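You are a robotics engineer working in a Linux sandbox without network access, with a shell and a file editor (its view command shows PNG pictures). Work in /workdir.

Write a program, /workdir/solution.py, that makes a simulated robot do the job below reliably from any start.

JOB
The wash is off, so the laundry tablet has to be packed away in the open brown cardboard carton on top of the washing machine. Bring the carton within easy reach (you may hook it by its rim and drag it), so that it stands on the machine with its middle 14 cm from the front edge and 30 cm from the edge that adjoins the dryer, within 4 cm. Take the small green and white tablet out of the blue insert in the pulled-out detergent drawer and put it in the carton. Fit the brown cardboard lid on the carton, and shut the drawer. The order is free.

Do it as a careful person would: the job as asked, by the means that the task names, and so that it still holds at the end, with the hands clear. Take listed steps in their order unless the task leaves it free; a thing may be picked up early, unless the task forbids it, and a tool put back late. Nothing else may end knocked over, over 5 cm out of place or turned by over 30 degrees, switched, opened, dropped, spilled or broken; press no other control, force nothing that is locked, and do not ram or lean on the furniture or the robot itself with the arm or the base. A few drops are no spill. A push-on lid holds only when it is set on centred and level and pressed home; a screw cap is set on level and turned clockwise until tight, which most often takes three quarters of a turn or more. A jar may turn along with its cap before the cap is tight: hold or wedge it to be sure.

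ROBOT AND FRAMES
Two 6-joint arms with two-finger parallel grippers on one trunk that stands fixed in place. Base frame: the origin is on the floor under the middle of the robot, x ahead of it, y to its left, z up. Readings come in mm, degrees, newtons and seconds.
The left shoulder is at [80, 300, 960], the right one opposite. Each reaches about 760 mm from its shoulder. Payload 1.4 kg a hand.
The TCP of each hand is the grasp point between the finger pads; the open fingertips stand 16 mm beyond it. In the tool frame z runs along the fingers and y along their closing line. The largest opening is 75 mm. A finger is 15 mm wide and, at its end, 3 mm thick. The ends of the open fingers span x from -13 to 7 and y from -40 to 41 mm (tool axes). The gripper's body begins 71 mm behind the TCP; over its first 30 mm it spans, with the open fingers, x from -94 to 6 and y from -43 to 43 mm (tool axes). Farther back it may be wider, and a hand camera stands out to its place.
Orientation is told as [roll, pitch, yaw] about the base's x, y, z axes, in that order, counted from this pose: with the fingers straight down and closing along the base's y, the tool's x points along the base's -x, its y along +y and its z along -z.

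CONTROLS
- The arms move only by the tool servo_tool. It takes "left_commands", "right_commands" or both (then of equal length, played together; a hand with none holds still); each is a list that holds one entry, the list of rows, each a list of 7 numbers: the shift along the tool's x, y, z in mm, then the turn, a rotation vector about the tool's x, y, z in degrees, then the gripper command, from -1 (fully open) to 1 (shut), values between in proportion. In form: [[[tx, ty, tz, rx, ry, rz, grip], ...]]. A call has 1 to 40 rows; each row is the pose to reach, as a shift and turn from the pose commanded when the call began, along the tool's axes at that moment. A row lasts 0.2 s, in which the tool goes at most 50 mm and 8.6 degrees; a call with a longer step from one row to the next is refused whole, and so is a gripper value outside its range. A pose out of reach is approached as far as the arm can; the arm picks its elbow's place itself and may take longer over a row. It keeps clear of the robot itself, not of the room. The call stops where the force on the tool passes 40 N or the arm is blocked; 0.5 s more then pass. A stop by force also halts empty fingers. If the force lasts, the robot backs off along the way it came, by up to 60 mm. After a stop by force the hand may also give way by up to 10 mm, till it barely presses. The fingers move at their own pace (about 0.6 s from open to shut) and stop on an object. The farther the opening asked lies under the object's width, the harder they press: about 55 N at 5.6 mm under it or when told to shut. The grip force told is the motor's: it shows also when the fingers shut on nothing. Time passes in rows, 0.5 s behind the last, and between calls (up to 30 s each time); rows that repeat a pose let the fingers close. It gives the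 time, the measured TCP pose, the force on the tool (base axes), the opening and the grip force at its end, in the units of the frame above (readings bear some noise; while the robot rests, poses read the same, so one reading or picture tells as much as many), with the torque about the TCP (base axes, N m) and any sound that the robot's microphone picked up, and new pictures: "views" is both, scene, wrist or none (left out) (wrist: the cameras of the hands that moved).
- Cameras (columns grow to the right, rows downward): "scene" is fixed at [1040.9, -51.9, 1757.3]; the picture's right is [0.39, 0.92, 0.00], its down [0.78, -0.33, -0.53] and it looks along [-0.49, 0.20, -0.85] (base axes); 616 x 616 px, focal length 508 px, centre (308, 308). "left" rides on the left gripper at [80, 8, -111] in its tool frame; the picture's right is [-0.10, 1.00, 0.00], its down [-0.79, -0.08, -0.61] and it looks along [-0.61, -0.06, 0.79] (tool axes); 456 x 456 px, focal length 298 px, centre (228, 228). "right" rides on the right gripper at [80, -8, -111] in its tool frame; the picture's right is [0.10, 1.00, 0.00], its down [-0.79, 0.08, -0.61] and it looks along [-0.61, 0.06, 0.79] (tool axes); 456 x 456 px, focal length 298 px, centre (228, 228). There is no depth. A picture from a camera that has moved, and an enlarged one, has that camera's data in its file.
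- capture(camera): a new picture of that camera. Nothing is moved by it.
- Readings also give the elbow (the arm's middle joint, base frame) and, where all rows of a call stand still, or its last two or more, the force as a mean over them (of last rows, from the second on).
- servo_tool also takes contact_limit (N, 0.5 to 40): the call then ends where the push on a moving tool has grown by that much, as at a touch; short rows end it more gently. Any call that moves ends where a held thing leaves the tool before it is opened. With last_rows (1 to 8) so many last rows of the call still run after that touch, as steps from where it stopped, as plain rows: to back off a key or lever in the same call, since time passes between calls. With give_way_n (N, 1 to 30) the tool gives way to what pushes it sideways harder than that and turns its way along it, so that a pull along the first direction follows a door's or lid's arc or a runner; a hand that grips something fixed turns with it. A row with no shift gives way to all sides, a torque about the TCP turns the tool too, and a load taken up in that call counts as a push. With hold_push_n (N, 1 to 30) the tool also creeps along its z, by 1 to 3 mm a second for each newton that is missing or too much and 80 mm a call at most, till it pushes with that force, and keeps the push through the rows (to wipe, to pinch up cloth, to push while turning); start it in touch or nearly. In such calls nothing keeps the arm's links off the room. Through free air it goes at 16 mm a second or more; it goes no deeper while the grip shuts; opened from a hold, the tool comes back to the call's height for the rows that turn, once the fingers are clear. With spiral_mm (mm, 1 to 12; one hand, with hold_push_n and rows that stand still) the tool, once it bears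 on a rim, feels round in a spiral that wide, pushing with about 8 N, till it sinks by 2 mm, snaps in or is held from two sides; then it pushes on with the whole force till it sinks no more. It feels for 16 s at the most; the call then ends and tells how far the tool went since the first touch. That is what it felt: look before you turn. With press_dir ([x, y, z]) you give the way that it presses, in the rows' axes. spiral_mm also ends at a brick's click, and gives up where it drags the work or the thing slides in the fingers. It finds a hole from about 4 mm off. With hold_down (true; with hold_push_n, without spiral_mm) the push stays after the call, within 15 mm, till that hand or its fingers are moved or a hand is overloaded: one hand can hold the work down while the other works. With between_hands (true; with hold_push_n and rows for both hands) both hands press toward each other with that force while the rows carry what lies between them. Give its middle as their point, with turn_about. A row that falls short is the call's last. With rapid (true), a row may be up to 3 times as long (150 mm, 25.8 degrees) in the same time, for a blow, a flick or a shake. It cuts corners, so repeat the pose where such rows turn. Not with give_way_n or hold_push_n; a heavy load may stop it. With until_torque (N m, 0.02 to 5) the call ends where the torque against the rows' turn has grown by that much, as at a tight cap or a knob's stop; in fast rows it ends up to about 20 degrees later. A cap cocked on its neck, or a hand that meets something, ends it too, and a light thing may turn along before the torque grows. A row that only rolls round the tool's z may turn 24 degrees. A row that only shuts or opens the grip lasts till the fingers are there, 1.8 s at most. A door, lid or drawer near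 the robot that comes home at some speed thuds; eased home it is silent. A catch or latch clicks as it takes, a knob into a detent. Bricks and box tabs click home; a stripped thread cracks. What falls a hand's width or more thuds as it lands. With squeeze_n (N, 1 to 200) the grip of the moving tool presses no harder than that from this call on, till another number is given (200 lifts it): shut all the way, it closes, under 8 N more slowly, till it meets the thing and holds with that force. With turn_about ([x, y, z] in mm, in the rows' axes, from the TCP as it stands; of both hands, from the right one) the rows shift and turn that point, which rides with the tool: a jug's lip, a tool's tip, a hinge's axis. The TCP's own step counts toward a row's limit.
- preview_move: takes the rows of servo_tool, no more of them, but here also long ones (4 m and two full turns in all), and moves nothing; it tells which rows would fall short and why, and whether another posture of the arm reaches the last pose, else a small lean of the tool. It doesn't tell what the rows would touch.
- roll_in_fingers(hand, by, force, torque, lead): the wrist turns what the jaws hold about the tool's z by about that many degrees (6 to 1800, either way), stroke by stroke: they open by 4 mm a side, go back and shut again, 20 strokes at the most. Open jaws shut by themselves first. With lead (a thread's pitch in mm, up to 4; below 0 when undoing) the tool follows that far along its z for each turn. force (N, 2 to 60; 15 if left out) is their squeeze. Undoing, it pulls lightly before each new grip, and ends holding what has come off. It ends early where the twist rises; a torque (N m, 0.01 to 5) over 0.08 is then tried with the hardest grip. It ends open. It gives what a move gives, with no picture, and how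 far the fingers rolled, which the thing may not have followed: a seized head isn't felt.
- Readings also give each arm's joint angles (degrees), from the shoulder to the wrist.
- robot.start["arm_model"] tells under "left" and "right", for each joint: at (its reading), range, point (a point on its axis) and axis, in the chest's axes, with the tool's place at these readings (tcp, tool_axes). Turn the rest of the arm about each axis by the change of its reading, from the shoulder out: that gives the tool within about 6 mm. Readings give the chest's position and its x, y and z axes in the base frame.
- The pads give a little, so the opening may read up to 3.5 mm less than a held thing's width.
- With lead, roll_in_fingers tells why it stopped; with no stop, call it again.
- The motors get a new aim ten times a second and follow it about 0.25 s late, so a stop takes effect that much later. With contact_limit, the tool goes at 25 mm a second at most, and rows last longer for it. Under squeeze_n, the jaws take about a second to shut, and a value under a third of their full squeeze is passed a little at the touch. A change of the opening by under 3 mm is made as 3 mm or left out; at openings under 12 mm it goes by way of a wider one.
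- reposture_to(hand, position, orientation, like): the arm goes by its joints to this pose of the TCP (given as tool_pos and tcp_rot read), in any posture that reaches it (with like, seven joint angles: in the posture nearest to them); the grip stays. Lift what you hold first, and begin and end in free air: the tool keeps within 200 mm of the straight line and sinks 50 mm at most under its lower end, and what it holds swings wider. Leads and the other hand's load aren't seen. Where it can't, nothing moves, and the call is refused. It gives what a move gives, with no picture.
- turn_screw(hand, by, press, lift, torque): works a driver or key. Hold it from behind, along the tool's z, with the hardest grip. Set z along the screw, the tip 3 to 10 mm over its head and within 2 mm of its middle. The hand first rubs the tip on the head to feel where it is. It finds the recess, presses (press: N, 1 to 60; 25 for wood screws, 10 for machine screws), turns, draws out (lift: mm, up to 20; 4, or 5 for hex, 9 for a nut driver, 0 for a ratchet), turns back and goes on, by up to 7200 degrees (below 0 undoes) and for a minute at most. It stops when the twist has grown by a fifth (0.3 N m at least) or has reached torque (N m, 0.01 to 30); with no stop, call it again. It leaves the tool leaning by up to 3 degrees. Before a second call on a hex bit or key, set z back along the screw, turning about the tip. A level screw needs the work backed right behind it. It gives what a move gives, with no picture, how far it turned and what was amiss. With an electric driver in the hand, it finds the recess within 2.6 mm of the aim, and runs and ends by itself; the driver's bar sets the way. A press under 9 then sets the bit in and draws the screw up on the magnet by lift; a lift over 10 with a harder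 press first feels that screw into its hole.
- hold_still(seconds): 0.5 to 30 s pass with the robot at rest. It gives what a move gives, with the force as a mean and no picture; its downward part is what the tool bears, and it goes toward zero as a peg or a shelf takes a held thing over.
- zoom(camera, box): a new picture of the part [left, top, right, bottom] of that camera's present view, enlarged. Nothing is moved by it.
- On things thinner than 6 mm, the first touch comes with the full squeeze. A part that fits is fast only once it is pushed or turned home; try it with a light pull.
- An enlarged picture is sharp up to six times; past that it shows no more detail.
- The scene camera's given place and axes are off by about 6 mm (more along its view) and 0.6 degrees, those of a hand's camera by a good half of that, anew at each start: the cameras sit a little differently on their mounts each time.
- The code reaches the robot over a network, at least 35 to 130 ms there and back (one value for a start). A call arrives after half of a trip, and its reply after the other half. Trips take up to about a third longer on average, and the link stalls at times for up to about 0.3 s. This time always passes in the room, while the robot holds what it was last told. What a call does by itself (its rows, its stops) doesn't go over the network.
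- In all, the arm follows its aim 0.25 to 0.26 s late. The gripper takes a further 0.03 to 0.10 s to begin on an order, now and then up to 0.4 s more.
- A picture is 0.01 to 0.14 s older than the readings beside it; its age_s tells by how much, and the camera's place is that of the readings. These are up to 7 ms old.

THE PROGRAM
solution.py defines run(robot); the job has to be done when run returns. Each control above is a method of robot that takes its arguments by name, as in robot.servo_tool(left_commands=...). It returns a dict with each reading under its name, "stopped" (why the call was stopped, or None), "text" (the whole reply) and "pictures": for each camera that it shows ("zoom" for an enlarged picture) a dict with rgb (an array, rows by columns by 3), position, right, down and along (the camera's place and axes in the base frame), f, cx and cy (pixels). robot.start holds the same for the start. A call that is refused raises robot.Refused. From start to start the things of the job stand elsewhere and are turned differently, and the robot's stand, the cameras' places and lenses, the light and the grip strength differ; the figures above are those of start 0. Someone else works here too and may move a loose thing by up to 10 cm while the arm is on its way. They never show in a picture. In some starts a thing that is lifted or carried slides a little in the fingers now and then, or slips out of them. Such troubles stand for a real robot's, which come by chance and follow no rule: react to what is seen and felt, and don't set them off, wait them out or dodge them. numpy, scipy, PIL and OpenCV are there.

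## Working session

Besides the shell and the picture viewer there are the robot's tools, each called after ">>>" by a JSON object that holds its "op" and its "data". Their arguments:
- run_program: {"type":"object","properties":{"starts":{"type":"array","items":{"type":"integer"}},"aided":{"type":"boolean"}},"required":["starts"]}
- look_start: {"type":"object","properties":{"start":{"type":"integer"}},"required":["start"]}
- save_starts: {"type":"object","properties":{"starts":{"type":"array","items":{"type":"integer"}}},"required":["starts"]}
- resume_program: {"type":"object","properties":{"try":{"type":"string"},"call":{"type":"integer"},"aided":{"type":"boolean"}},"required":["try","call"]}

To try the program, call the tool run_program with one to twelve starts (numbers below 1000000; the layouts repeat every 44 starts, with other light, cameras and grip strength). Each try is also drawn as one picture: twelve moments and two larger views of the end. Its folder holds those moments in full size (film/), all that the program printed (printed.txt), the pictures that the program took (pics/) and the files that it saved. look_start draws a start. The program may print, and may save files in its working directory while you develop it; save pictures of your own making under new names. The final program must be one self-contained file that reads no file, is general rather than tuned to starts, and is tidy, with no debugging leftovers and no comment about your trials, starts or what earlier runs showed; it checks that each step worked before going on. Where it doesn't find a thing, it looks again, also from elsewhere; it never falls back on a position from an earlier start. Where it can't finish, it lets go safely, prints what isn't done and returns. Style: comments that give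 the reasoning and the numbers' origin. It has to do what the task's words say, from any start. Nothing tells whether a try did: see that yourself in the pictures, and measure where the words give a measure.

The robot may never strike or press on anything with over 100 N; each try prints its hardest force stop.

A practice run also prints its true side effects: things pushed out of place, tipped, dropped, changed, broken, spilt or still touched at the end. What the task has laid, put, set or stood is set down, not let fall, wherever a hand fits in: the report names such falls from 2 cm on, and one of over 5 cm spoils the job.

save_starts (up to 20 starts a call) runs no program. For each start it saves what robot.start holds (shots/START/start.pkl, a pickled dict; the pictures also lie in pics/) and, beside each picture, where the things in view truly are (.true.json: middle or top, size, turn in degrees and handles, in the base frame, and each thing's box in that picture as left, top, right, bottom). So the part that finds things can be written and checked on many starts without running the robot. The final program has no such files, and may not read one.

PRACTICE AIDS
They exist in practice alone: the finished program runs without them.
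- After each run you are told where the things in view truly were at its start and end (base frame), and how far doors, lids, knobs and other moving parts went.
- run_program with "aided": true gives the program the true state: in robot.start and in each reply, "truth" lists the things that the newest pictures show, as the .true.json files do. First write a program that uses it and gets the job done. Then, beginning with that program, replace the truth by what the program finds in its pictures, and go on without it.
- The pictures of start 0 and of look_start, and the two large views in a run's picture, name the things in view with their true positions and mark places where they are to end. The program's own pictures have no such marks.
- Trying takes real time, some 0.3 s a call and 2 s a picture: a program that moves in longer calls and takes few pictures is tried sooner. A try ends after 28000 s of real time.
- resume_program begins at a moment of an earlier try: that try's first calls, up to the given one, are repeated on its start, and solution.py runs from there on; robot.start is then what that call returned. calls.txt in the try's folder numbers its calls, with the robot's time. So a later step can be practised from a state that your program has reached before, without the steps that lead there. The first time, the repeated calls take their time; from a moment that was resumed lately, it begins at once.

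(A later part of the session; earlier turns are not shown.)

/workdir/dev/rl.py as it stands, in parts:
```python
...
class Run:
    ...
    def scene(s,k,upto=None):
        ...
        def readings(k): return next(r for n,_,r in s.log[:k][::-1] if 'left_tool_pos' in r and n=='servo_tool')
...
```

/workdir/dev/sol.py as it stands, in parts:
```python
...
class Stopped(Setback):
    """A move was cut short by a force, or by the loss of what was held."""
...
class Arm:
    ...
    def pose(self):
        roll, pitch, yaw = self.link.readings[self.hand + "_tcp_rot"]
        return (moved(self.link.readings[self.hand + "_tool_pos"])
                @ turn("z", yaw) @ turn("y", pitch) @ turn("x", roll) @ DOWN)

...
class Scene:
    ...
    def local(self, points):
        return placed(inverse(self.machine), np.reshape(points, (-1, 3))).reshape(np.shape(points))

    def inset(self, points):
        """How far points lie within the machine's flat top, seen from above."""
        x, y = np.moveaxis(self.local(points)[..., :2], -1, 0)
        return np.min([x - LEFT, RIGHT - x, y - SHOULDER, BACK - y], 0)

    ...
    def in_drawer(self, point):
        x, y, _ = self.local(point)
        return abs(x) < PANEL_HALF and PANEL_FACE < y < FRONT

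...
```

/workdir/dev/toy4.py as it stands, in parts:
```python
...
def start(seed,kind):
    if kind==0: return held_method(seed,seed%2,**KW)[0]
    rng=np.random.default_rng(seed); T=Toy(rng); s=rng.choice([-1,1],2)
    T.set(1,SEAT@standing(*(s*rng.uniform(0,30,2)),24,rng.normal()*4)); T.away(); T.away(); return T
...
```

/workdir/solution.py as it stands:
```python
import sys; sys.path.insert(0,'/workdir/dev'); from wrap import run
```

```bash
cd /workdir; sed -n 1,270p src/70_job.py
```

```text
# ---------------------------------------------------------------- the job

CARD_SQUEEZE, LID_SQUEEZE, TABLET_SQUEEZE = 15.0, 22.0, 20.0    # N; gentle, yet well over the weights
LID_SAGGED = LID[2] - 4                     # an opening under this tells that the lid has turned in the grip
SLIDE_PUSH, HOME_PUSH = 8.0, 12.0           # N; of a fingertip on the lid
DRAWER_PUSH = 34.0                          # N; a catch takes 25 at the most, the joints' friction 8
MOST_STEPS, MOST_SETBACKS, MOST_SHOVES = 40, 9, 6          # the job needs about 8 steps when all goes well


def within_reach(plan, what):
    if not np.isfinite(plan.cost):
        raise Setback(f"neither hand can reach {what}")
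    return plan


class Job:
    """Looks, picks the step that is due, does it, and looks again, till nothing is left."""

    def __init__(self, robot):
        self.link = Link(robot)
        self.arms = {hand: Arm(self.link, hand) for hand in HANDS}
        self.scene = Scene(self.link, self.arms)
        self.planner = Planner(self.scene, self.arms)
        self.rests, self.stance = {}, 0
        self.ready = self.pressed = False
        self.slide_push, self.shoves, self.last_side = SLIDE_PUSH, 0, np.zeros(3)
        self.errand = None                  # while something is carried: how to put it back

    # -- deciding

    def next_step(self):
        """The step that is due, with its arguments; None when the job is done."""
        scene = self.scene
        if not scene.packed:
            return (self.seek_tablet,) if scene.tablet is None else self.packing_step()
        if scene.drawer_out:
            return self.shut_drawer, within_reach(self.planner.push_drawer(), "the drawer")
        return self.closing_step() if scene.covered else self.covering_step()

    def as_far_as_can(self, action, way, plan_for):
        """A step for the whole way, else for its first part; the rest follows with a new grip."""
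        for end in () if way is None else (len(way), 8, 6, 4):
            plan = plan_for(way[:end])
            if np.isfinite(plan.cost):
                return action, plan, way[:end]
        return None

    def carton_step(self, way):
        return self.as_far_as_can(self.drag_carton, way, self.planner.drag)

    def lid_step(self, way):
        return self.as_far_as_can(self.slide_lid, way, self.planner.slide)

    def packing_step(self):
        scene, planner = self.scene, self.planner
        picks = [planner.pick_tablet(arm, scene.tablet) for arm in self.arms.values()]
        picks.sort(key=lambda pick: pick[0].cost)
        picks = [pick for pick in picks if pick[0].cost < picks[0][0].cost + 25]
        # A lid far out is fetched first, since the carton at its goal may bar the way to it.
        if min(norm(scene.lid[:2, 3] - arm_base(hand)[:2]) for hand in HANDS) > 620:
            step = self.lid_step(planner.clearing_way())
            if step:
                return step
        if not picks:
            raise Setback("neither hand can reach the tablet")
        puts = [planner.put_tablet(plan.arm, scene.carton, width + 16).cost for plan, width, _ in picks]
        direct = (self.pack_tablet, *picks[np.argmin(puts)]) if min(puts) < np.inf else None
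        # Where the hand would be cramped in the carton, that is first brought nearer.
        step = direct if min(puts) < ROOMY else None
        step = (step or self.carton_step(planner.packing_way([(plan.arm, width + 16) for plan, width, _ in picks]))
                or direct or self.relay_step(*picks[0]) or self.lid_step(planner.clearing_way()))
        if not step:
            raise Setback("no way is found to bring tablet and carton together")
        return step

    def relay_step(self, plan, width, play):
        """Where one hand reaches the tablet and only the other the carton, it is passed by way of the top."""
        scene, planner = self.scene, self.planner
        other = next(arm for arm in self.arms.values() if arm is not plan.arm)
        relay = planner.relay_tablet(plan, width + 16, other)
        if relay is None or norm(relay[-1, :3, 3] - scene.tablet[:3, 3]) < 40:
            return None
        if planner.put_tablet(other, scene.carton, TABLET[0] + 16).cost < np.inf:
            return self.pack_tablet, plan, width, play, relay
        return self.carton_step(planner.packing_way([(other, TABLET[0] + 16)], relay))

    def covering_step(self):
        scene, planner = self.scene, self.planner

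        def carton_way(to, lid):
            return scene.way(scene.carton, to, CARTON, (lid, LID))

        def lid_way(to, carton):
            return scene.way(scene.lid, to, LID, (carton, CARTON))

        for pick, grasp, lid, carton in itertools.islice(planner.lid_plans(), 150):
            if planner.lay_lid(pick.arm, grasp, scene.carton if carton is None else carton) is None:
                continue
            if lid is None and carton is None:
                return self.put_lid_on, pick, grasp
            # Where both have to move, one goes first, past the other, which must then have a way too.
            step = None
            if lid is not None and (carton is None or carton_way(carton, lid) is not None):
                step = self.lid_step(lid_way(lid, scene.carton))
            if not step and carton is not None and (lid is None or lid_way(lid, carton) is not None):
                step = self.carton_step(carton_way(carton, scene.lid))
            if not step and lid is not None and lid_way(lid, scene.carton) is None:
                step = self.carton_step(planner.yielding_way(lid))
            if step:
                return step
        raise Setback("no way is found to put the lid on")

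    def closing_step(self):
        scene, planner = self.scene, self.planner
        if not scene.seated:
            return self.seating_step()
        if not self.pressed:
            return self.press_lid, within_reach(planner.slide((scene.carton @ SEAT)[None]), "the lid")
        off = scene.off_goal(scene.carton)
        # Once it has been moved shut, the carton is left alone wherever it is surely good enough.
        if off < (GOOD_ENOUGH if self.shoves else NEAR_GOAL):
            return None
        self.shoves += 1
        seat = scene.carton @ SEAT
        goal = planner.on_machine(*GOAL[:, None], seat[2, 3], yaw_of(seat))[0]
        step = self.lid_step(scene.way(seat, goal, LID, None)) if self.shoves <= MOST_SHOVES else None
        if step is None and off > GOOD_ENOUGH:
            raise Setback("no way is found to bring the shut carton to its place")
        return step

    def seating_step(self):
        scene = self.scene
        offset = (inverse(scene.carton) @ scene.lid)[:3, 3]
        # Lying level on the rim, the lid has to go in from where it overhangs.
        sides = scene.low_sides() or [np.sign(offset[i]) * np.eye(3)[i] for i in (0, 1)]
        options = [(self.planner.nudge(scene.carton, scene.lid, side, max(side @ offset, 0) + 10), side) for side in sides]
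        # Two low sides take turns, since one may jam the other.
        plan, side = min(options, key=lambda option: option[0].cost + 100 * (option[1] @ self.last_side > 0))
        self.last_side = side
        step = (self.nudge_lid, plan, side) if plan.cost < np.inf else self.lid_step(self.planner.seating_way(sides))
        if not step:
            raise Setback("neither hand can reach the lid's low side")
        return step

    # -- between the steps

    def stand_back(self):
        """Folds the empty arms away, out of the camera's sight; another stance gives it another view."""
        if self.errand:
            self.end_errand(done=False)
        for arm in self.arms.values():
            if arm.hand not in self.rests:
                self.rests[arm.hand] = self.planner.rest(arm)
            rest = self.rests[arm.hand][3 * self.stance % len(self.rests[arm.hand])]
            if norm(step_between(arm.aim, rest)) > 1:
                arm.travel(rest, self.scene.blocks(arm))

    def get_bearings(self):
        """The hands start low over the things; they rise by the shoulder alone before they swing."""
        scene = self.scene
        for arm in self.arms.values():
            joints = arm_joints(arm.hand, arm.aim)
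            joints[1] = max(joints[1] - 14, -40)
            arm.glide(arm_frames(arm.hand, joints)[3], pace=25)
        if scene.locate():
            scene.carton, scene.lid = scene.sight_boxes()
            scene.sight_soap()
            self.stand_back()
            self.ready = scene.locate()
        if not self.ready:
            raise Unseen("the machine with its open drawer isn't to be seen")

    def approach(self, plan, gap, thing):
        """Brings the hand before a thing; gives the plan's poses as it has to aim them to meet that."""
        arm, scene = plan.arm, self.scene
        arm.grip(gap)
        arm.travel(plan.poses[0], scene.blocks(arm))
        if not scene.stands_still(thing):
            raise Setback(f"the {thing} has been moved")
        arm.settle(plan.poses[0])
        return moved(scene.hand_error(arm, scene.hand_view(arm), thing, plan.poses[1, :3, 3])) @ plan.poses

    @contextmanager
    def visit(self, plan, gap, thing, leave):
        """Approaches a thing and, whatever happens there, takes the hand away empty."""
        arm, poses = plan.arm, self.approach(plan, gap, thing)
        try:
            yield poses
        finally:
            if arm.gap != gap:
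                arm.grip(gap)
            arm.glide(leave(arm.aim), pace=15)

    def take(self, arm, poses, width, squeeze, blocks, across=None):
        """Takes a thing by the poses (before, on, lifted), and notes how to put it back.

        For the lid, across leads from the side that is held to the far one.
        """
        before, on, lifted = poses
        gap = arm.gap
        arm.reach(before)
        before = arm.aim                    # noted in free air, since a touch spoils the command's lead
        try:
            arm.reach(on)
            on = arm.aim
            arm.grip(0, squeeze_n=squeeze)
            if abs(arm.opening - width) > 7:
                raise arm.failure("the fingers missed")
            arm.glide(nudged(lifted, step_between(poses[0], before)))
            arm.settle(lifted, within=8, at_worst=np.inf)
        except Setback:
            arm.grip(gap)
            arm.glide(before)
            raise
        arm.trail = [arm.aim]
        self.errand = arm, gap, (before, on, arm.aim), blocks, across

    def end_errand(self, done=True):
        """After a setback the hand goes back the way it came, and what it holds goes back to its place."""
        arm, gap, (before, on, lifted), blocks, across = self.errand
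        if not done:
            trail, arm.trail = arm.trail, []
            arm.glide(arm.aim, *trail[::-1], pace=20)
        if arm.holding:
            if across is not None and arm.opening < LID_SAGGED:
                self.right_lid(arm, on, across)
            else:
                arm.travel(lifted, blocks(), pace=25)
            arm.glide(on)
            arm.grip(gap)
            arm.glide(before)
        self.errand, arm.load = None, arm.load[:0]

    def right_lid(self, arm, on, across):
        """If the grip loosens, the lid swings down till its skirt lies flat between the fingers.

        Its lower end is stood where that lay before, and the hand comes down round it in an arc,
        bearing on it lightly; fingers that point upward help to start that.  Once the lid leans well,
        the fingers open, lest they squeeze it out, and the lower one lets it down.
        """
        length, angles = norm(across), np.radians(np.arange(90, 45, -10))
        axis = np.cross(across / length, [0, 0, 1])
        for rise in (24, 16, 8, 0):
            arc = [nudged(on, np.append((1 - np.cos(angle)) * across + [0, 0, np.sin(angle) * (length - 36)],
                                        np.sin(angle) * rise * axis)) for angle in angles]
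            if joint_slack(arm_joints(arm.hand, np.array(arc))).min() > 0:
                break
        arm.glide(*(shift(z=RIM + length + 25 - pose[2, 3]) @ pose for pose in (arm.aim, arc[0])), pace=15)
        arm.glide(*arc, pace=7)
        arm.grip(LID_GAP)
        arm.glide(shift(z=22) @ on, pace=7)

    # -- the steps

    def seek_tablet(self):
        """Where the scene camera can't see the tablet, a hand's camera looks from above."""
        scene = self.scene
        hidden = scene.overview.on_level(scene.overview.pixels(scene.carton[:3, 3] + [0, 0, 70]), TOP)
        insert = scene.insert[:3, 3] - [0, 0, INSERT[2] / 2]
        places = [insert, scene.carton[:3, 3] - [0, 0, 30], hidden, insert + 45 * scene.machine[:3, 1]]
        for place in places:
            plan = self.planner.peek(place)
            if np.isfinite(plan.cost):
                plan.arm.grip(WIDEST)
                plan.arm.travel(plan.poses[0], scene.blocks(plan.arm))
                scene.note_tablet(scene.sight_tablet(scene.hand_view(plan.arm)))
                if scene.tablet is not None:
                    return
        raise Unseen("the tablet isn't to be seen")
```

```bash
cd /workdir; sed -n 271,520p src/70_job.py; cat dev/wrap.py; cat dev/ed.py; cat dev/t26.py
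```

```text
    def drag_carton(self, plan, way):
        arm, scene = plan.arm, self.scene
        with self.visit(plan, WALL_GAP, "carton", lambda tool: backed(tool, 40, 35)) as (before, on, *_):
            arm.reach(before, on)
            arm.grip(0, squeeze_n=CARD_SQUEEZE)
            held = way @ inverse(way[0]) @ arm.pose
            scene.carton = way[-1]
            arm.glide(*(arm.offset(pose) for pose in held), pace=14)
            arm.settle(held[-1], within=4)
            # The closing fingers have shifted the carton by the arm's error, so the camera sees it home.
            for _ in range(2):
                now = scene.measure(way[-1], CARTON, SLID_SPREAD, [(scene.lid, LID)])
                if now is None or not 5 < displacement(now, way[-1]) < 60:
                    break
                arm.reach(way[-1] @ inverse(levelled(now, CARTON)) @ arm.pose)

    @contextmanager
    def pressing(self, plan, force):
        """A fingertip bears on the lid with about that force; yields the commands for its way."""
        arm, up, along = plan.arm, np.eye(3)[2], plan.poses[1, :3, 2]
        # Far out the arm gives way by 0.9 mm a newton, and the soft wrist by 3 more across the fingers.
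        lever = np.clip(norm((plan.poses[1, :3, 3] - arm_base(arm.hand))[:2]) / 480, 0.7, 1)
        give = force * (0.9 * lever ** 2 * up + 3.0 * (up - along[2] * along))
        with self.visit(plan, 0, "lid", lambda tool: moved(give + 34 * up) @ tool) as (_, *touch, _):
            arm.reach(shift(z=14) @ touch[0])
            commands = [moved(-give) @ arm.offset(pose) for pose in touch]
            arm.glide(commands[0], pace=7)
            lead = arm.aim[:3, 3] - arm.pose[:3, 3]
            yield commands
            # The arm is still bent by the friction and would fling the lid on as the finger lifts.
            arm.glide(moved((arm.pose[:3, 3] + lead - arm.aim[:3, 3]) * [1, 1, 0]) @ arm.aim, pace=12)

    def slide_lid(self, plan, way):
        """Slides the lid, and the carton if it is on that.  It lags, so the camera sees it home."""
        arm, scene = plan.arm, self.scene
        with self.pressing(plan, self.slide_push) as commands:
            for _ in range(6):
                start, was = arm.pose[:3, 3], scene.lid[:3, 3]
                arm.glide(*commands, pace=12)
                step = (arm.pose[:3, 3] - start) * [1, 1, 0]
                if not scene.follow_lid(step) or norm(scene.lid[:3, 3] - was) < 0.6 * norm(step) - 5:
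                    self.slide_push = min(self.slide_push + 2, HOME_PUSH)
                    raise arm.failure("the finger has slipped on the lid")
                miss = (way[-1, :3, 3] - scene.lid[:3, 3]) * [1, 1, 0]
                if not 5 < norm(miss) < 70:
                    break
                commands = [moved(miss) @ arm.aim]

    def nudge_lid(self, plan, side):
        """Pushes a low skirt in, by strokes, till the one opposite drops or the carton goes along instead."""
        arm, scene = plan.arm, self.scene
        start, level = scene.carton, not scene.low_sides()
        inward = -start[:3, :3] @ side
        with self.visit(plan, NUDGE_GAP, "lid", lambda tool: moved(-35 * inward) @ tool) as (clear, close, _):
            arm.reach(clear)
            arm.shun()                      # if it has to be done again, then in another way
            arm.glide(arm.offset(close), pace=8)
            for _ in range(5):
                # The skirt rises as it goes in; fingers that kept their height would jam it.
                stroke = max((scene.carton[:3, 3] - scene.lid[:3, 3]) @ inward, 0) + 8
                arm.glide(moved(stroke * (inward + [0, 0, 0.2])) @ arm.aim, pace=8)
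                if not scene.measure_covered([scene.carton]) or scene.seated or displacement(scene.carton, start) > 12:
                    break
                print("stroke", round(stroke), (inverse(scene.carton) @ scene.lid)[:3, 3].round(), round(tilt_of(scene.lid), 1))
                if not level and not any(low @ side > 0 for low in scene.low_sides()):
                    break

    def press_lid(self, plan):
        with self.pressing(plan, HOME_PUSH):
            self.pressed = True

    def pack_tablet(self, plan, width, play, relay=None):
        """Takes the tablet to the carton, or by the poses of a relay to where the other hand can get it."""
        arm, scene = plan.arm, self.scene
        above, near, on = self.approach_tablet(plan, width + play)
        self.take(arm, (near, on, above), width, TABLET_SQUEEZE, lambda: scene.blocks(arm))
        arm.load = np.array([[0, 0, TIP - 7, 20.0]])
        if relay is None:
            entry, *down = self.hold_tablet_over_carton(arm, width + 16)
        else:
            entry, *down = relay
            arm.travel(entry, scene.blocks(arm), pace=28)
        arm.reach(entry)
        arm.glide(*(arm.offset(pose) for pose in down), pace=8)
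        arm.settle(down[-1], within=4, at_worst=22)         # the tablet may meet the floor early
        scene.packed = relay is None and arm.holding
        arm.grip(width + 14)
        arm.glide(*(arm.offset(pose) for pose in [*down[-2::-1], entry]), pace=12)
        self.end_errand()

    def approach_tablet(self, plan, gap):
        """Like approach.  The insert tells the hand's error, height included, and then the tablet its place."""
        arm, scene = plan.arm, self.scene
        expected, scene.tablet = scene.tablet[:3, 3], None
        arm.grip(gap)
        arm.travel(plan.poses[0], scene.blocks(arm))
        arm.settle(plan.poses[0])
        view = scene.hand_view(arm)
        # Without the insert the height is in doubt, so the fingertips go down till they touch.
        in_insert = scene.in_drawer(expected)
        fix = scene.hand_error(arm, view, "insert", expected) if in_insert else np.array([0, 0, -5.0])
        # From a flat hand the insert's wall hides the tablet, in part or wholly.
        seen, whole = scene.sight_tablet(view, 4), scene.sight_tablet(view, TABLET[1] - 4)
        if not in_insert if seen is None else norm(seen[:3, 3] - expected) > 28:
            raise arm.failure("the tablet isn't where it was")
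        print("tablet off", None if seen is None else (seen[:3, 3] - expected).round(1), whole is not None)
        return moved(fix + (0 if whole is None else whole[:3, 3] - expected)) @ plan.poses

    def hold_tablet_over_carton(self, arm, gap):
        """Carries the tablet to where the carton now is; gives the poses from there to its floor."""
        scene = self.scene
        for _ in range(3):
            plan = self.planner.put_tablet(arm, scene.carton, gap)
            if not np.isfinite(plan.cost):
                break
            arm.travel(plan.poses[0], scene.blocks(arm), pace=28)
            if scene.stands_still("carton"):
                arm.settle(plan.poses[0])
                return moved(scene.hand_error(arm, scene.hand_view(arm), "carton", plan.poses[2, :3, 3])) @ plan.poses
            scene.find_carton()
        raise Setback("the carton has been moved too far to put the tablet in")

    def shut_drawer(self, plan):
        """Pushes the drawer in, and on till its catch is heard or the push is firm."""
        arm, scene = plan.arm, self.scene
        inward = scene.machine[:3, 1]
        with self.visit(plan, 0, "drawer", lambda tool: moved(-45 * inward) @ arm.offset(arm.pose)) as (before, *_, home):
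            arm.reach(before)
            at_home = arm.offset(home)
            # Fingers that point along the runners are stiff, so the robot's own force stop may come first.
            with suppress(Stopped):
                reply = arm.glide(moved(-22 * inward) @ at_home, pace=9)
                for _ in range(22):
                    short = (home[:3, 3] - arm.pose[:3, 3]) @ inward
                    if norm(arm.force) > DRAWER_PUSH or ("heard" in reply and short < 20):
                        break
                    # The soft arm swerves under the push, so half of that is taken out at each step.
                    swerve = step_between(arm.pose, home)
                    swerve[:3] -= (swerve[:3] @ inward) * inward
                    step = 3 if norm(arm.force) > 24 else 6
                    reply = arm.glide(moved(step * inward) @ nudged(arm.aim, swerve / 2), pace=4)
            short = (home[:3, 3] - arm.pose[:3, 3]) @ inward
            print("drawer", short.round(1), arm.force.round(1))
            arm.glide(moved(-max(short + 10, 0) * inward) @ at_home)
            # The readings may be 15 mm off, and after a stop the hand gives way by 10.
            scene.drawer_out = 0 if short < 28 else short

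    def put_lid_on(self, pick, grasp):
        arm, scene = pick.arm, self.scene
        grasps, outs, _ = self.planner.lid_grasps
        self.pressed = False
        look, *poses = self.approach(pick, LID_GAP, "lid")
        arm.reach(look)
        self.take(arm, poses, LID[2], LID_SQUEEZE, lambda: scene.blocks(arm, lid=False),
                  across=-scene.lid[:3, :3] @ (outs[grasp] * LID))
        lid = scene.measure_held(pick.poses[2] @ inverse(poses[1]) @ arm.pose, inverse(grasps[grasp]),
                                 others=[(scene.carton, CARTON)])
        lids, held = self.hold_lid_over_carton(arm, grasp, inverse(arm.pose) @ lid)
        _, down, drawn, level = lids @ inverse(held)
        arm.reach(shift(z=24) @ down)
        arm.lower(down)
        arm.glide(arm.offset(drawn), arm.offset(level), pace=5)
        arm.grip(WIDEST)
        arm.trail = []
        arm.glide(moved(50 * lids[-1, :3, :3] @ outs[grasp]) @ arm.aim, pace=8)
        scene.lid = lids[-1]
        self.end_errand()

    def hold_lid_over_carton(self, arm, grasp, held):
        """Carries the lid to where the carton now is; gives its poses from there on, and that in the hand."""
        scene = self.scene
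        x, y = combinations(np.linspace(-82, 82, 8), np.linspace(-52, 52, 6))
        for _ in range(3):
            lids = self.planner.lay_lid(arm, grasp, scene.carton)
            if lids is None:
                break
            # The load is taken thicker than it is, since the arm sags on its way.
            arm.load = np.insert(placed(held, np.stack([x, y, 0 * x], -1)), 3, 27, 1)
            arm.travel(shift(z=15) @ lids[0] @ inverse(held), scene.blocks(arm, lid=False), pace=25)
            if arm.opening < LID_SAGGED:
                raise Setback("the lid has slipped in the fingers")
            arm.reach(lids[0] @ inverse(held))
            # The arm's error changes with its posture, so the lid is measured again where it counts.
            lid = scene.measure_held(arm.pose, held, behind=[(scene.carton, CARTON)])
            print("held change", step_between(arm.pose @ held, lid).round(1))
            held = inverse(arm.pose) @ lid
            now = scene.measure(scene.carton, CARTON, FLAT_SPREAD, [(lid, LID)])
            if now is not None and displacement(now, scene.carton) < 7:
                return lids, held
            scene.find_carton(lid)
            # An open carton is easily fetched back, a shut one isn't; but the lid needs its place to wait in.
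            if (scene.off_stage(scene.carton) > 25 and scene.beyond_goal(scene.carton) > -20
                    and footprint_gap(scene.carton, CARTON, scene.lid, LID) > 12):
                break
        raise Setback("the carton has been moved too far to put the lid on")

    # -- all of it

    def advance(self):
        """Looks and does one step; tells whether there was one left."""
        scene = self.scene
        if not self.ready:
            self.get_bearings()
        self.stand_back()
        scene.survey()
        scene.check_drawer()
        if not scene.covered:
            scene.find_tablet()
        step = self.next_step()
        if step is not None:
            action, *arguments = step
            action(*arguments)
        return step is not None

    def work(self):
        setbacks = 0
        for _ in range(MOST_STEPS):
            try:
                if setbacks == MOST_SETBACKS or not self.advance():
                    break
            except Setback as setback:
                print("Setback:", setback)
                setbacks += 1
                self.stance += isinstance(setback, Unseen)
        if self.ready:
            with suppress(Setback):
                self.stand_back()
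        self.report()

    def report(self):
        scene = self.scene
        placed_well = scene.carton is not None and scene.off_goal(scene.carton) < GOAL_TOLERANCE
        parts = (("the tablet isn't in the carton", scene.packed), ("the drawer isn't shut", not scene.drawer_out),
                 ("the lid isn't home", self.pressed and scene.seated), ("the carton isn't in its place", placed_well))
        missing = [words for words, done in parts if not done]
        print("Not done: " + "; ".join(missing) if missing else "Done.")


def run(robot):
    Job(robot).work()
"development wrapper: logs the calls, the steps and the truth; restores the state on a resume"
import sys,pickle,glob,os,time,traceback
import numpy as np
import sol
from sol import *
np.set_printoptions(linewidth=220,suppress=True)
NAMES={'keepsake box':'carton','keepsake box lid':'lid','laundry tablet':'tablet','washing machine detergent drawer':'drawer','detergent insert':'insert','laundry soap bar':'soap'}
class Proxy:
    def __init__(s,robot): s.r=robot; s.start=robot.start; s.Refused=robot.Refused; s.log=[]; s.T={}; s.n=0; s.job=None; s.note(robot.start); s.trace=open('trace.txt','w')
    def note(s,r):
        ch=[]
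        for t in r.get('truth',[]) or []:
            k=NAMES.get(t['name'])
            if k:
                v=(t.get('centre'),t.get('yaw'),t.get('tilt'))
                if k not in s.T or v!=(s.T[k].get('centre'),s.T[k].get('yaw'),s.T[k].get('tilt')): ch.append(f"{k} {v}")
                s.T[k]=t
        return ch
    def __getattr__(s,name):
        def f(**k):
            r=getattr(s.r,name)(**k); s.n+=1; s.log.append((name,k,r)); ch=s.note(r)
            who=[x.name for x in traceback.extract_stack() if x.filename.endswith('sol.py')][2:-1]
            line=f"{s.n} {'.'.join(who)} "
            for h in HANDS:
                if h+'_commands' in k:
                    extra=[l for l in r['text'].split('\n') if not l.startswith(('left_','right_','chest','time_s')) and 'joints allow' not in l]
                    line+=f"{h[0]} x{len(k[h+'_commands'][0])} t{r['time_s']} {r[h+'_tool_pos']} {r[h+'_tcp_rot']} F{r[h+'_wrist_force']} gap {r[h+'_finger_gap']} {r[h+'_grip_force']} {r['stopped'] or ''} {extra or ''}"
            print(line,*ch,file=s.trace,flush=True)
            return r
        return f
def err(p,t,period=180):
    if p is None or t is None: return None
    return np.append(p[:3,3]-t['centre'],wrapped(yaw_of(p)-t['yaw'],period)).round(1).tolist()
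def where(sc,p): return None if p is None else f"({sc.local(p[:3,3])[0]:.0f},{sc.local(p[:3,3])[1]:.0f},{wrapped(yaw_of(p)-yaw_of(sc.machine),180):.0f})"
SC=('camera_error','white','machine','carton','lid','soap','insert','tablet','drawer_out','packed')
def run(robot,verbose=True,prepare=None):
    P=Proxy(robot); job=Job(P); sc=job.scene; states={}
    ns=job.next_step; steps=[]; notes=open('notes.txt','w')
    def note(*a):
        print(*a,file=notes,flush=True); print('#',*a,file=P.trace,flush=True)
        if str(a[0]).startswith(('Setback','Done','Not')): steps.append('<'+' '.join(map(str,a)).replace('Setback: ','')[:90]+'>')
    sol.print=note
    def key(r): return (round(r['time_s'],1),*r['left_tool_pos'],*r['right_tool_pos'])
    def next_step():
        states[key(job.link.readings)]=pickle.dumps(({k:getattr(sc,k) for k in SC},{k:v for k,v in job.__dict__.items() if k not in('link','arms','scene','planner','next_step','get_bearings')},{h:(a.aim,a.gap) for h,a in job.arms.items()}))
        pickle.dump(states,open('states.pkl','wb'))
        t=time.process_time(); st=ns()
        e=' '.join(f"{k}{err(getattr(sc,k),P.T.get(k))}" for k in ('carton','lid','tablet') if k in P.T and not(k=='tablet' and sc.packed))
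        d=''
        if st and len(st)>1 and isinstance(st[1],Plan) and st[1].arm:
            d=f"{st[1].arm.hand} c{st[1].cost:.0f} dip{np.degrees(np.arcsin(-st[1].poses[1][2,2])):.0f}"
            if len(st)>2 and isinstance(st[2],np.ndarray) and st[2].ndim==3: d+=' to '+where(sc,st[2][-1])
        steps.append(f"{st[0].__name__.split('_')[0] if st else 'end'}{P.n}")
        note(f"[{P.n}] C{where(sc,sc.carton)} L{where(sc,sc.lid)} {e} -> {st and st[0].__name__} {d} {time.process_time()-t:.0f}s")
        return st
    job.next_step=next_step
    if robot.start['time_s']>1 and not getattr(prepare,'own',0):
        best=(1e9,None)
        for f in sorted(glob.glob('/workdir/runs/*/states.pkl')):
            for k,v in pickle.load(open(f,'rb')).items():
                d=np.abs(np.subtract(k,key(robot.start))).sum()
                if d<=best[0]: best=(d,v,f)
        print('state',round(best[0],1),best[2],key(robot.start))
        a,b,c=pickle.loads(best[1]); sc.__dict__.update(a); job.__dict__.update(b)
        for h in c: job.arms[h].aim,job.arms[h].gap=c[h]
    if prepare: prepare(job)
    try: job.work()
    finally:
        print(*steps)
        for n,k,r in P.log:
            for p in r.get('pictures',{}).values(): p['rgb']=np.asarray(p['rgb'])
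        pickle.dump(P.log,open('log.pkl','wb'))
def sub(f,a,b,n=1):
    f='/workdir/'+f; s=open(f).read(); assert s.count(a)>=1,(f,a); open(f,'w').write(s.replace(a,b,n))
def between(f,a,b,new):
    f='/workdir/'+f; s=open(f).read(); i=s.index(a); j=s.index(b,i) if b else len(s); open(f,'w').write(s[:i]+new+s[j:])
H,A,V,M,S,P,J=('src/'+n+'.py' for n in '10_head 20_arm 30_vision 40_motion 50_scene 60_plan 70_job'.split())
from t18 import *
import io,contextlib,wrap
def prepare(job):
    r,j=state('028_start77',244); arm=job.arms['right']
    job.scene.__dict__.update({k:getattr(j.scene,k) for k in wrap.SC+('overview',)}); job.rests=j.rests; job.ready=True
    job.arms['left'].aim,job.arms['left'].gap=j.arms['left'].aim,0
    with contextlib.redirect_stdout(io.StringIO()):
        before=aims(r,'right',j.arms['right'].aim,244,252); on=aims(r,'right',before,253,253); lifted=aims(r,'right',on,254,256)
    arm.gap=0; L=j.scene.lid; out=np.array([np.sign((inverse(L)@on)[0,3]),0,0])
    job.errand=arm,LID_GAP,(before,on,lifted),lambda: job.scene.blocks(arm,lid=False),-L[:3,:3]@(out*LID)
    # show every leg
    g=arm.glide
    def glide(*p,**k):
        if len(p)==9:
            for q in p: x=g(q,**k); job.link.call('capture',camera='scene')
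            return x
        return g(*p,**k)
    arm.glide=glide
prepare.own=1
def run(robot): wrap.run(robot,prepare=prepare)
```

```bash
cd /workdir/dev; python3 build.py; cat build.py; cat plansim.py | head -80; cat judge.py; ls; du -sh /workdir/runs; df -h /workdir | tail -1
```

```text
import glob,sys
parts=[open(f).read().strip('\n') for f in sorted(glob.glob('/workdir/src/*.py'))]
code='\n\n\n'.join(parts)+'\n'
open('/workdir/dev/sol.py','w').write(code)
"ideal execution of the plans on the true layout"
import sys,time
from fake import *
def setup(i):
    r=Fake(i); j=Job(r); sc=j.scene; T=r.T
    t=T['laundry tablet']; sc.machine=standing(*t['centre'][:2],0,t['yaw']+90)
    P=lambda n:standing(*T[n]['centre'],T[n]['yaw'])
    sc.carton=levelled(P('keepsake box'),CARTON); sc.lid=levelled(P('keepsake box lid'),LID); sc.tablet=P('laundry tablet')
    sc.soap=(P('laundry soap bar'),SOAP) if 'laundry soap bar' in T else None
    sc.insert=sc.machine@shift(z=768); sc.overview=View(r.start['pictures']['scene'])
    j.link.readings=dict(r.start)
    return j
def put(j,arm,pose):
    e=Rotation.from_matrix((pose@inverse(DOWN))[:3,:3]).as_euler('xyz',degrees=True)
    j.link.readings[arm.hand+'_tool_pos']=pose[:3,3]; j.link.readings[arm.hand+'_tcp_rot']=e; arm.aim=pose
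def desc(plan,k):
    p=plan.poses[k]; q=arm_joints(plan.arm.hand,p)
    return f"{plan.arm.hand[0]} c{plan.cost:.0f} dip{np.degrees(np.arcsin(-p[2,2])):.0f} q{q[3:].round().astype(int).tolist()}"
def where(sc,p): return f"({sc.local(p[:3,3])[0]:.0f},{sc.local(p[:3,3])[1]:.0f},{wrapped(yaw_of(p)-yaw_of(sc.machine),180):.0f})"
def nud(j,arm,g):
    c=j.scene.carton; L=j.planner.lay_lid(arm,g,c); o=(inverse(c)@L[-1])[:2,3]; r=[]
    i=np.argmax(abs(o)); w0=np.sign(o[i])*np.eye(3)[i]; w1=np.cross([0,0,1],w0)
    for w in (w0,w1,-w1,-w0):
        p=j.planner.nudge(c,c@askew(SKIRT*w,12*w),w,20); r.append(f"{p.cost:.0f}")
    return f"fit{arm.rate((L@j.planner.lid_grasps[0][g])[None],j.scene.blocks(arm,carton=False,lid=False),25,6)[0]:.0f} N"+'/'.join(r)
def sim(i,noise=1):
    rng=np.random.default_rng(i); j=setup(i); sc=j.scene; out=[]; t0=time.time()
    for n in ('drag_carton','slide_lid','pack_tablet','shut_drawer','put_lid_on'): setattr(j,n,n)
    for a in j.arms.values(): put(j,a,j.planner.rest(a)[0])
    out.append(f"carton{where(sc,sc.carton)} lid{where(sc,sc.lid)} M{sc.machine[:2,3].round()}")
    def rough(p): return nudged(p,noise*rng.normal(size=6)*[3,3,0,0,0,2.5])
    for k in range(14):
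        try: name,*a=j.next_step()
        except Setback as s: out.append('FAIL '+str(s)); break
        if name=='drag_carton': sc.carton=rough(a[1][-1]); out.append(f"drag {len(a[1])} {where(sc,a[1][-1])} {desc(a[0],1)}")
        if name=='slide_lid': sc.lid=rough(a[1][-1]); out.append(f"slide {len(a[1])} {where(sc,a[1][-1])} {desc(a[0],1)}")
        if name=='pack_tablet' and len(a)>3:
            t=a[3][-1]@inverse(a[0].poses[-1])@sc.tablet; sc.tablet=rough(levelled(t,TABLET)); out.append(f"RELAY {where(sc,t)} {desc(a[0],-1)}"); continue
        if name=='pack_tablet': sc.packed=True; out.append(f"pick w{a[1]:.0f}+{a[2]} {desc(a[0],-1)} put {desc(j.planner.put_tablet(a[0].arm,sc.carton,a[1]+16),-1)}")
        if name=='shut_drawer':
            sc.drawer_out=0; out.append("drawer "+(desc(a[0],-1)+f" v{(sc.machine[:3,1]@a[0].poses[-1][:3,2]):.2f}" if a[0].arm else 'FAIL'))
        if name=='put_lid_on': out.append(f"LID {desc(a[0],2)} off {sc.off_goal(sc.carton):.0f} G{j.planner.lid_grasps[0][a[1]][:2,3].round()} {nud(j,a[0].arm,a[1])}"); break
    else: out.append('FAIL loop')
    print(i,f"{time.time()-t0:.0f}s",' | '.join(out),flush=True)
if __name__=='__main__':
    for i in eval(sys.argv[1]): sim(i)
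"distance of the carton from its goal, from a run's traces"
import sys,glob,re,numpy as np
from rl import Run
for d in sorted(glob.glob('/workdir/runs/'+sys.argv[1]+'_*')):
    r=Run(d.split('/')[-1]); T0=r.truth(4); T=r.truth(10**6)
    t=T0['laundry tablet']; a=np.radians(t['yaw']+90); R=np.array([[np.cos(a),-np.sin(a)],[np.sin(a),np.cos(a)]])
    c,l=T['keepsake box'],T['keepsake box lid']
    print(d.split('/')[-1],'off',(R.T@(np.array(c['centre'][:2])-t['centre'][:2])-[179,238]).round(),'lid',np.subtract(l['centre'],c['centre']),'lean',sum('leant' in x for x in r.lines),'meet',sum('would meet' in x for x in r.lines),'thud',sum('thud' in x for x in r.lines))
__pycache__
a.png
b.png
build.py
e1.py
e2.py
e3.py
ed.py
exp.py
fake.py
fit0.py
geo.py
geo2.py
geo3.py
judge.py
kin.py
mkset.py
o1.txt
o2.txt
pics.py
plansim.py
ps0.txt
ps1.txt
replay.py
rl.py
sheet.py
sheet0.png
sheet1.png
sheet2.png
sheet3.png
sl.py
sol.py
solution_wrap.py
src_hang
src_perch
t1.py
t10.py
t11.py
t12.py
t13.py
t13lib.py
t14.py
t15.py
t16.py
t17.py
t18.py
t19.py
t2.py
t20.py
t21.py
t22.py
t23.py
t24.py
t25.py
t26.py
t27.py
t28.py
t3.py
t4.py
t5.py
t6.py
t7.py
t8.py
t9.py
tab.py
toy.py
toy2.py
toy3.py
toy4.py
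tv.py
v.png
v1.py
v2.py
v3.py
v4.py
v5.py
viz.py
wrap.py
325M	/workdir/runs
/dev/vda        252G  2.0G   80G   3% /
```

```bash
cd /workdir/dev; (OMP_NUM_THREADS=1 nohup python3 plansim.py 'range(44)' > ps0.txt 2>&1 &) 
cat > t29.py <<'E'
"emulates the loss of the tablet on its way, and stops once it is packed"
import wrap, sol, numpy as np
from sol import *
def prepare(job):
    seed=int(abs(job.link.readings['left_tool_pos'][0]*10+job.link.readings['right_wrist_force'][0]*10+job.link.robot.start['pictures']['scene']['position'][0]*10))
    share=(0.0,0.45,0.7)[seed%3]; done=[]
    for arm in job.arms.values():
        def play(poses,arm=arm,real=arm.play,**k):
            if job.errand and not done and len(arm.load)==1 and len(poses)>3:
                done.append(1)
                n=max(1,int(share*len(poses)))
                # not over the floor
                while n<len(poses)-1 and not(job.scene.inset(poses[n-1][:3,3])>25 or job.scene.in_drawer(poses[n-1][:3,3])): n+=1
                real(poses[:n]); g=arm.opening
                arm.gap=g+10; real([arm.aim]); arm.gap=0; real([arm.aim])
                print('dropped at',share,n,len(poses),job.scene.local(arm.pose[:3,3]).round())
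                arm.aim=arm.pose
                raise Stopped('the held thing has left the tool')
            return real(poses,**k)
        arm.play=play
    ns=job.next_step
    job.next_step=lambda: None if job.scene.packed else ns()
def run(robot): wrap.run(robot,prepare=prepare)
E
echo "import sys; sys.path.insert(0,'/workdir/dev'); from t29 import run" > ../solution.py
```

```text
(no output)
```

>>> {"op": "run_program", "data": {"starts": [88,91,93,109], "aided": true}}

```text
start 88: the program ran to its end; ended at 131 s after 79 calls; force stops 0; side effects: tablet was dropped, not set down; picture: runs/034_start88/film.png
truly, at the start (base frame, mm): keepsake box middle [744.0, 394.0, 898.0], turned -14.0 degrees; washing machine top top [590.0, 260.0, 850.0], turned -90.0 degrees; laundry tablet middle [404.0, -58.0, 754.0], turned -90.0 degrees; keepsake box lid middle [388.0, 355.0, 862.0], turned -89.0 degrees; washing machine detergent drawer middle [404.0, -83.0, 763.0], slid to 170.0 (shut 0.0, open 170.0); detergent insert middle [404.0, -58.0, 766.0], turned 0.0 degrees; washing machine programme dial middle [582.0, 19.0, 779.0], turned to 0.0 degrees (shut 0.0, open 300.0); laundry soap bar middle [810.0, 206.0, 864.0], turned -90.0 degrees; washing machine start key middle [777.0, 27.0, 775.0], slid to -0.0 (shut 0.0, open 2.0); washing machine power key middle [832.0, 27.0, 775.0], slid to -0.0 (shut 0.0, open 2.0)
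truly, at the end (base frame, mm): keepsake box middle [569.0, 182.0, 898.0], turned -14.0 degrees; washing machine top top [590.0, 260.0, 850.0], turned -90.0 degrees; laundry tablet middle [499.0, 194.0, 867.0], turned 155.0 degrees; keepsake box lid middle [388.0, 355.0, 862.0], turned -89.0 degrees; washing machine detergent drawer middle [404.0, -83.0, 763.0], slid to 170.0 (shut 0.0, open 170.0); detergent insert middle [405.0, -54.0, 766.0], turned -1.0 degrees
truly, parts that move: washing machine detergent drawer slides from 0 (shut) to 170 (open) mm: 170 at the start, 170 to 170 on the way, 170 at the end; washing machine programme dial turns from 0 (shut) to 300 (open) degrees: 0 at the start, 0 to 0 on the way, 0 at the end; washing machine start key slides from 0 (shut) to 2 (open) mm: -0 at the start, -0 to -0 on the way, -0 at the end; washing machine power key slides from 0 (shut) to 2 (open) mm: -0 at the start, -0 to -0 on the way, -0 at the end; washing machine door turns from 0 (shut) to 125 (open) degrees: 0 at the start, 0 to 0 on the way, 0 at the end
dropped at 0.7 23 33 [ 114.  274. 1112.]
drag10 pack31 <the held thing has left the tool> seek50 <the tablet isn't to be seen> seek68 <Not done: the drawer isn't shut; the lid isn't home>

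start 91: the program ran to its end; ended at 156 s after 109 calls; force stops 0; side effects: none; picture: runs/034_start91/film.png
truly, at the start (base frame, mm): keepsake box middle [672.0, 358.0, 898.0], turned 8.0 degrees; washing machine top top [590.0, 260.0, 850.0], turned -90.0 degrees; laundry tablet middle [404.0, -58.0, 754.0], turned -90.0 degrees; keepsake box lid middle [392.0, 199.0, 862.0], turned 73.0 degrees; washing machine detergent drawer middle [404.0, -83.0, 763.0], slid to 170.0 (shut 0.0, open 170.0); detergent insert middle [404.0, -58.0, 766.0], turned 0.0 degrees; washing machine programme dial middle [582.0, 19.0, 779.0], turned to 0.0 degrees (shut 0.0, open 300.0)
truly, at the end (base frame, mm): keepsake box middle [672.0, 358.0, 898.0], turned 8.0 degrees; washing machine top top [590.0, 260.0, 850.0], turned -90.0 degrees; laundry tablet middle [634.0, 199.0, 859.0], turned -96.0 degrees; keepsake box lid middle [392.0, 199.0, 862.0], turned 73.0 degrees; washing machine detergent drawer middle [404.0, -83.0, 763.0], slid to 170.0 (shut 0.0, open 170.0); detergent insert middle [404.0, -58.0, 766.0], turned 0.0 degrees
truly, parts that move: washing machine detergent drawer slides from 0 (shut) to 170 (open) mm: 170 at the start, 170 to 170 on the way, 170 at the end; washing machine programme dial turns from 0 (shut) to 300 (open) degrees: 0 at the start, 0 to 0 on the way, 0 at the end; washing machine door turns from 0 (shut) to 125 (open) degrees: 0 at the start, 0 to 0 on the way, 0 at the end; washing machine start key slides from 0 (shut) to 2 (open) mm: -0 at the start, -0 to -0 on the way, -0 at the end; washing machine power key slides from 0 (shut) to 2 (open) mm: -0 at the start, -0 to -0 on the way, -0 at the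 end; washing machine drum turns from 0 (shut) to 360 (open) degrees: 0 at the start, 0 to 0 on the way, 0 at the end
dropped at 0.7 19 28 [224. 275. 981.]
pack10 <the held thing has left the tool> pack30 <the tablet isn't where it was> pack41 <the tablet isn't where it was> pack51 <the tablet isn't where it was> pack61 <the tablet isn't where it was> pack72 <the tablet isn't where it was> pack81 <the tablet isn't where it was> pack91 <the tablet isn't where it was> pack102 <the tablet isn't where it was> <Not done: the tablet isn't in the carton; the drawer isn't shut; the lid isn't home; the c>

start 93: the program ran to its end; ended at 144 s after 117 calls; force stops 0; side effects: none; picture: runs/034_start93/film.png
truly, at the start (base frame, mm): keepsake box middle [740.0, -496.0, 898.0], turned -141.0 degrees; washing machine top top [686.0, -318.0, 850.0], turned 135.0 degrees; laundry tablet middle [593.0, 38.0, 754.0], turned 135.0 degrees; keepsake box lid middle [874.0, -246.0, 862.0], turned 175.0 degrees; washing machine detergent drawer middle [575.0, 56.0, 763.0], slid to 170.0 (shut 0.0, open 170.0); tumble dryer programme dial middle [170.0, -464.0, 779.0], turned to 0.0 degrees (shut 0.0, open 210.0); laundry soap bar middle [493.0, -436.0, 864.0], turned 135.0 degrees; washing machine power key middle [350.0, -325.0, 775.0], slid to -0.0 (shut 0.0, open 2.0); detergent insert middle [593.0, 38.0, 766.0], turned -135.0 degrees; washing machine start key middle [389.0, -286.0, 775.0], slid to -0.0 (shut 0.0, open 2.0); tumble dryer cord middle [569.0, -769.0, 781.0]; tumble dryer door middle [74.0, -550.0, 510.0], turned to 0.0 degrees (shut 0.0, open 125.0); tumble dryer plug middle [583.0, -781.0, 1080.0], turned -135.0 degrees; washing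 machine cord middle [648.0, -703.0, 777.0]
truly, at the end (base frame, mm): keepsake box middle [528.0, -263.0, 898.0], turned -142.0 degrees; washing machine top top [686.0, -318.0, 850.0], turned 135.0 degrees; laundry tablet middle [791.0, -272.0, 864.0], turned 117.0 degrees; keepsake box lid middle [728.0, -70.0, 862.0], turned 155.0 degrees; washing machine detergent drawer middle [575.0, 56.0, 763.0], slid to 170.0 (shut 0.0, open 170.0); tumble dryer programme dial middle [170.0, -464.0, 779.0], turned to 0.0 degrees (shut 0.0, open 210.0); washing machine power key middle [350.0, -325.0, 775.0], slid to -0.0 (shut 0.0, open 2.0); laundry soap bar middle [493.0, -436.0, 864.0], turned 135.0 degrees; washing machine start key middle [389.0, -286.0, 775.0], slid to -0.0 (shut 0.0, open 2.0)
truly, parts that move: washing machine detergent drawer slides from 0 (shut) to 170 (open) mm: 170 at the start, 170 to 170 on the way, 170 at the end; tumble dryer programme dial turns from 0 (shut) to 210 (open) degrees: 0 at the start, 0 to 0 on the way, 0 at the end; washing machine power key slides from 0 (shut) to 2 (open) mm: -0 at the start, -0 to -0 on the way, -0 at the end; washing machine start key slides from 0 (shut) to 2 (open) mm: -0 at the start, -0 to -0 on the way, -0 at the end; tumble dryer door turns from 0 (shut) to 125 (open) degrees: 0 at the start, 0 to 0 on the way, 0 at the end; washing machine programme dial turns from 0 (shut) to 300 (open) degrees: 0 at the start, 0 to 0 on the way, 0 at the end; washing machine drum turns from 0 (shut) to 360 (open) degrees: 0 at the start, 0 to 0 on the way, 0 at the end; washing machine door turns from 0 (shut) to 125 (open) degrees: 0 at the start, 0 to 0 on the way, 0 at the end
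dropped at 0.7 19 28 [ 117.  199. 1031.]
slide10 <the finger has slipped on the lid> slide28 drag49 pack70 <the held thing has left the tool> <neither hand can reach the tablet> <neither hand can reach the tablet> <neither hand can reach the tablet> <neither hand can reach the tablet> <neither hand can reach the tablet> <neither hand can reach the tablet> <neither hand can reach the tablet> <Not done: the tablet isn't in the carton; the drawer isn't shut; the lid isn't home; the c>

start 109: the program ran to its end; ended at 167 s after 106 calls; force stops 0; side effects: none; picture: runs/034_start109/film.png
truly, at the start (base frame, mm): keepsake box middle [389.0, 895.0, 898.0], turned 133.0 degrees; washing machine top top [375.0, 672.0, 850.0], turned -45.0 degrees; laundry tablet middle [468.0, 315.0, 754.0], turned -45.0 degrees; keepsake box lid middle [281.0, 613.0, 862.0], turned -15.0 degrees; washing machine detergent drawer middle [486.0, 297.0, 763.0], slid to 170.0 (shut 0.0, open 170.0); detergent insert middle [468.0, 315.0, 766.0], turned 45.0 degrees; washing machine programme dial middle [540.0, 496.0, 779.0], turned to 0.0 degrees (shut 0.0, open 300.0); washing machine door middle [549.0, 494.0, 510.0], turned to 0.0 degrees (shut 0.0, open 125.0)
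truly, at the end (base frame, mm): keepsake box middle [348.0, 802.0, 898.0], turned 133.0 degrees; washing machine top top [375.0, 672.0, 850.0], turned -45.0 degrees; laundry tablet middle [369.0, 801.0, 862.0], turned -46.0 degrees; keepsake box lid middle [278.0, 612.0, 862.0], turned -15.0 degrees; washing machine detergent drawer middle [486.0, 297.0, 763.0], slid to 170.0 (shut 0.0, open 170.0)
truly, parts that move: washing machine detergent drawer slides from 0 (shut) to 170 (open) mm: 170 at the start, 170 to 170 on the way, 170 at the end; washing machine programme dial turns from 0 (shut) to 300 (open) degrees: 0 at the start, 0 to 0 on the way, 0 at the end; washing machine door turns from 0 (shut) to 125 (open) degrees: 0 at the start, 0 to 0 on the way, 0 at the end; washing machine start key slides from 0 (shut) to 2 (open) mm: -0 at the start, -0 to -0 on the way, -0 at the end; washing machine power key slides from 0 (shut) to 2 (open) mm: -0 at the start, -0 to -0 on the way, -0 at the end; washing machine drum turns from 0 (shut) to 360 (open) degrees: 0 at the start, 0 to 0 on the way, 0 at the end
dropped at 0.7 20 29 [205. 286. 997.]
drag10 pack29 <the held thing has left the tool> pack50 <stopped in row 10 (left hand): the held thing left the tool; the commanded pose is now the> pack69 <the tablet isn't where it was> pack78 <Not done: the drawer isn't shut; the lid isn't home; the carton isn't in its place>
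```

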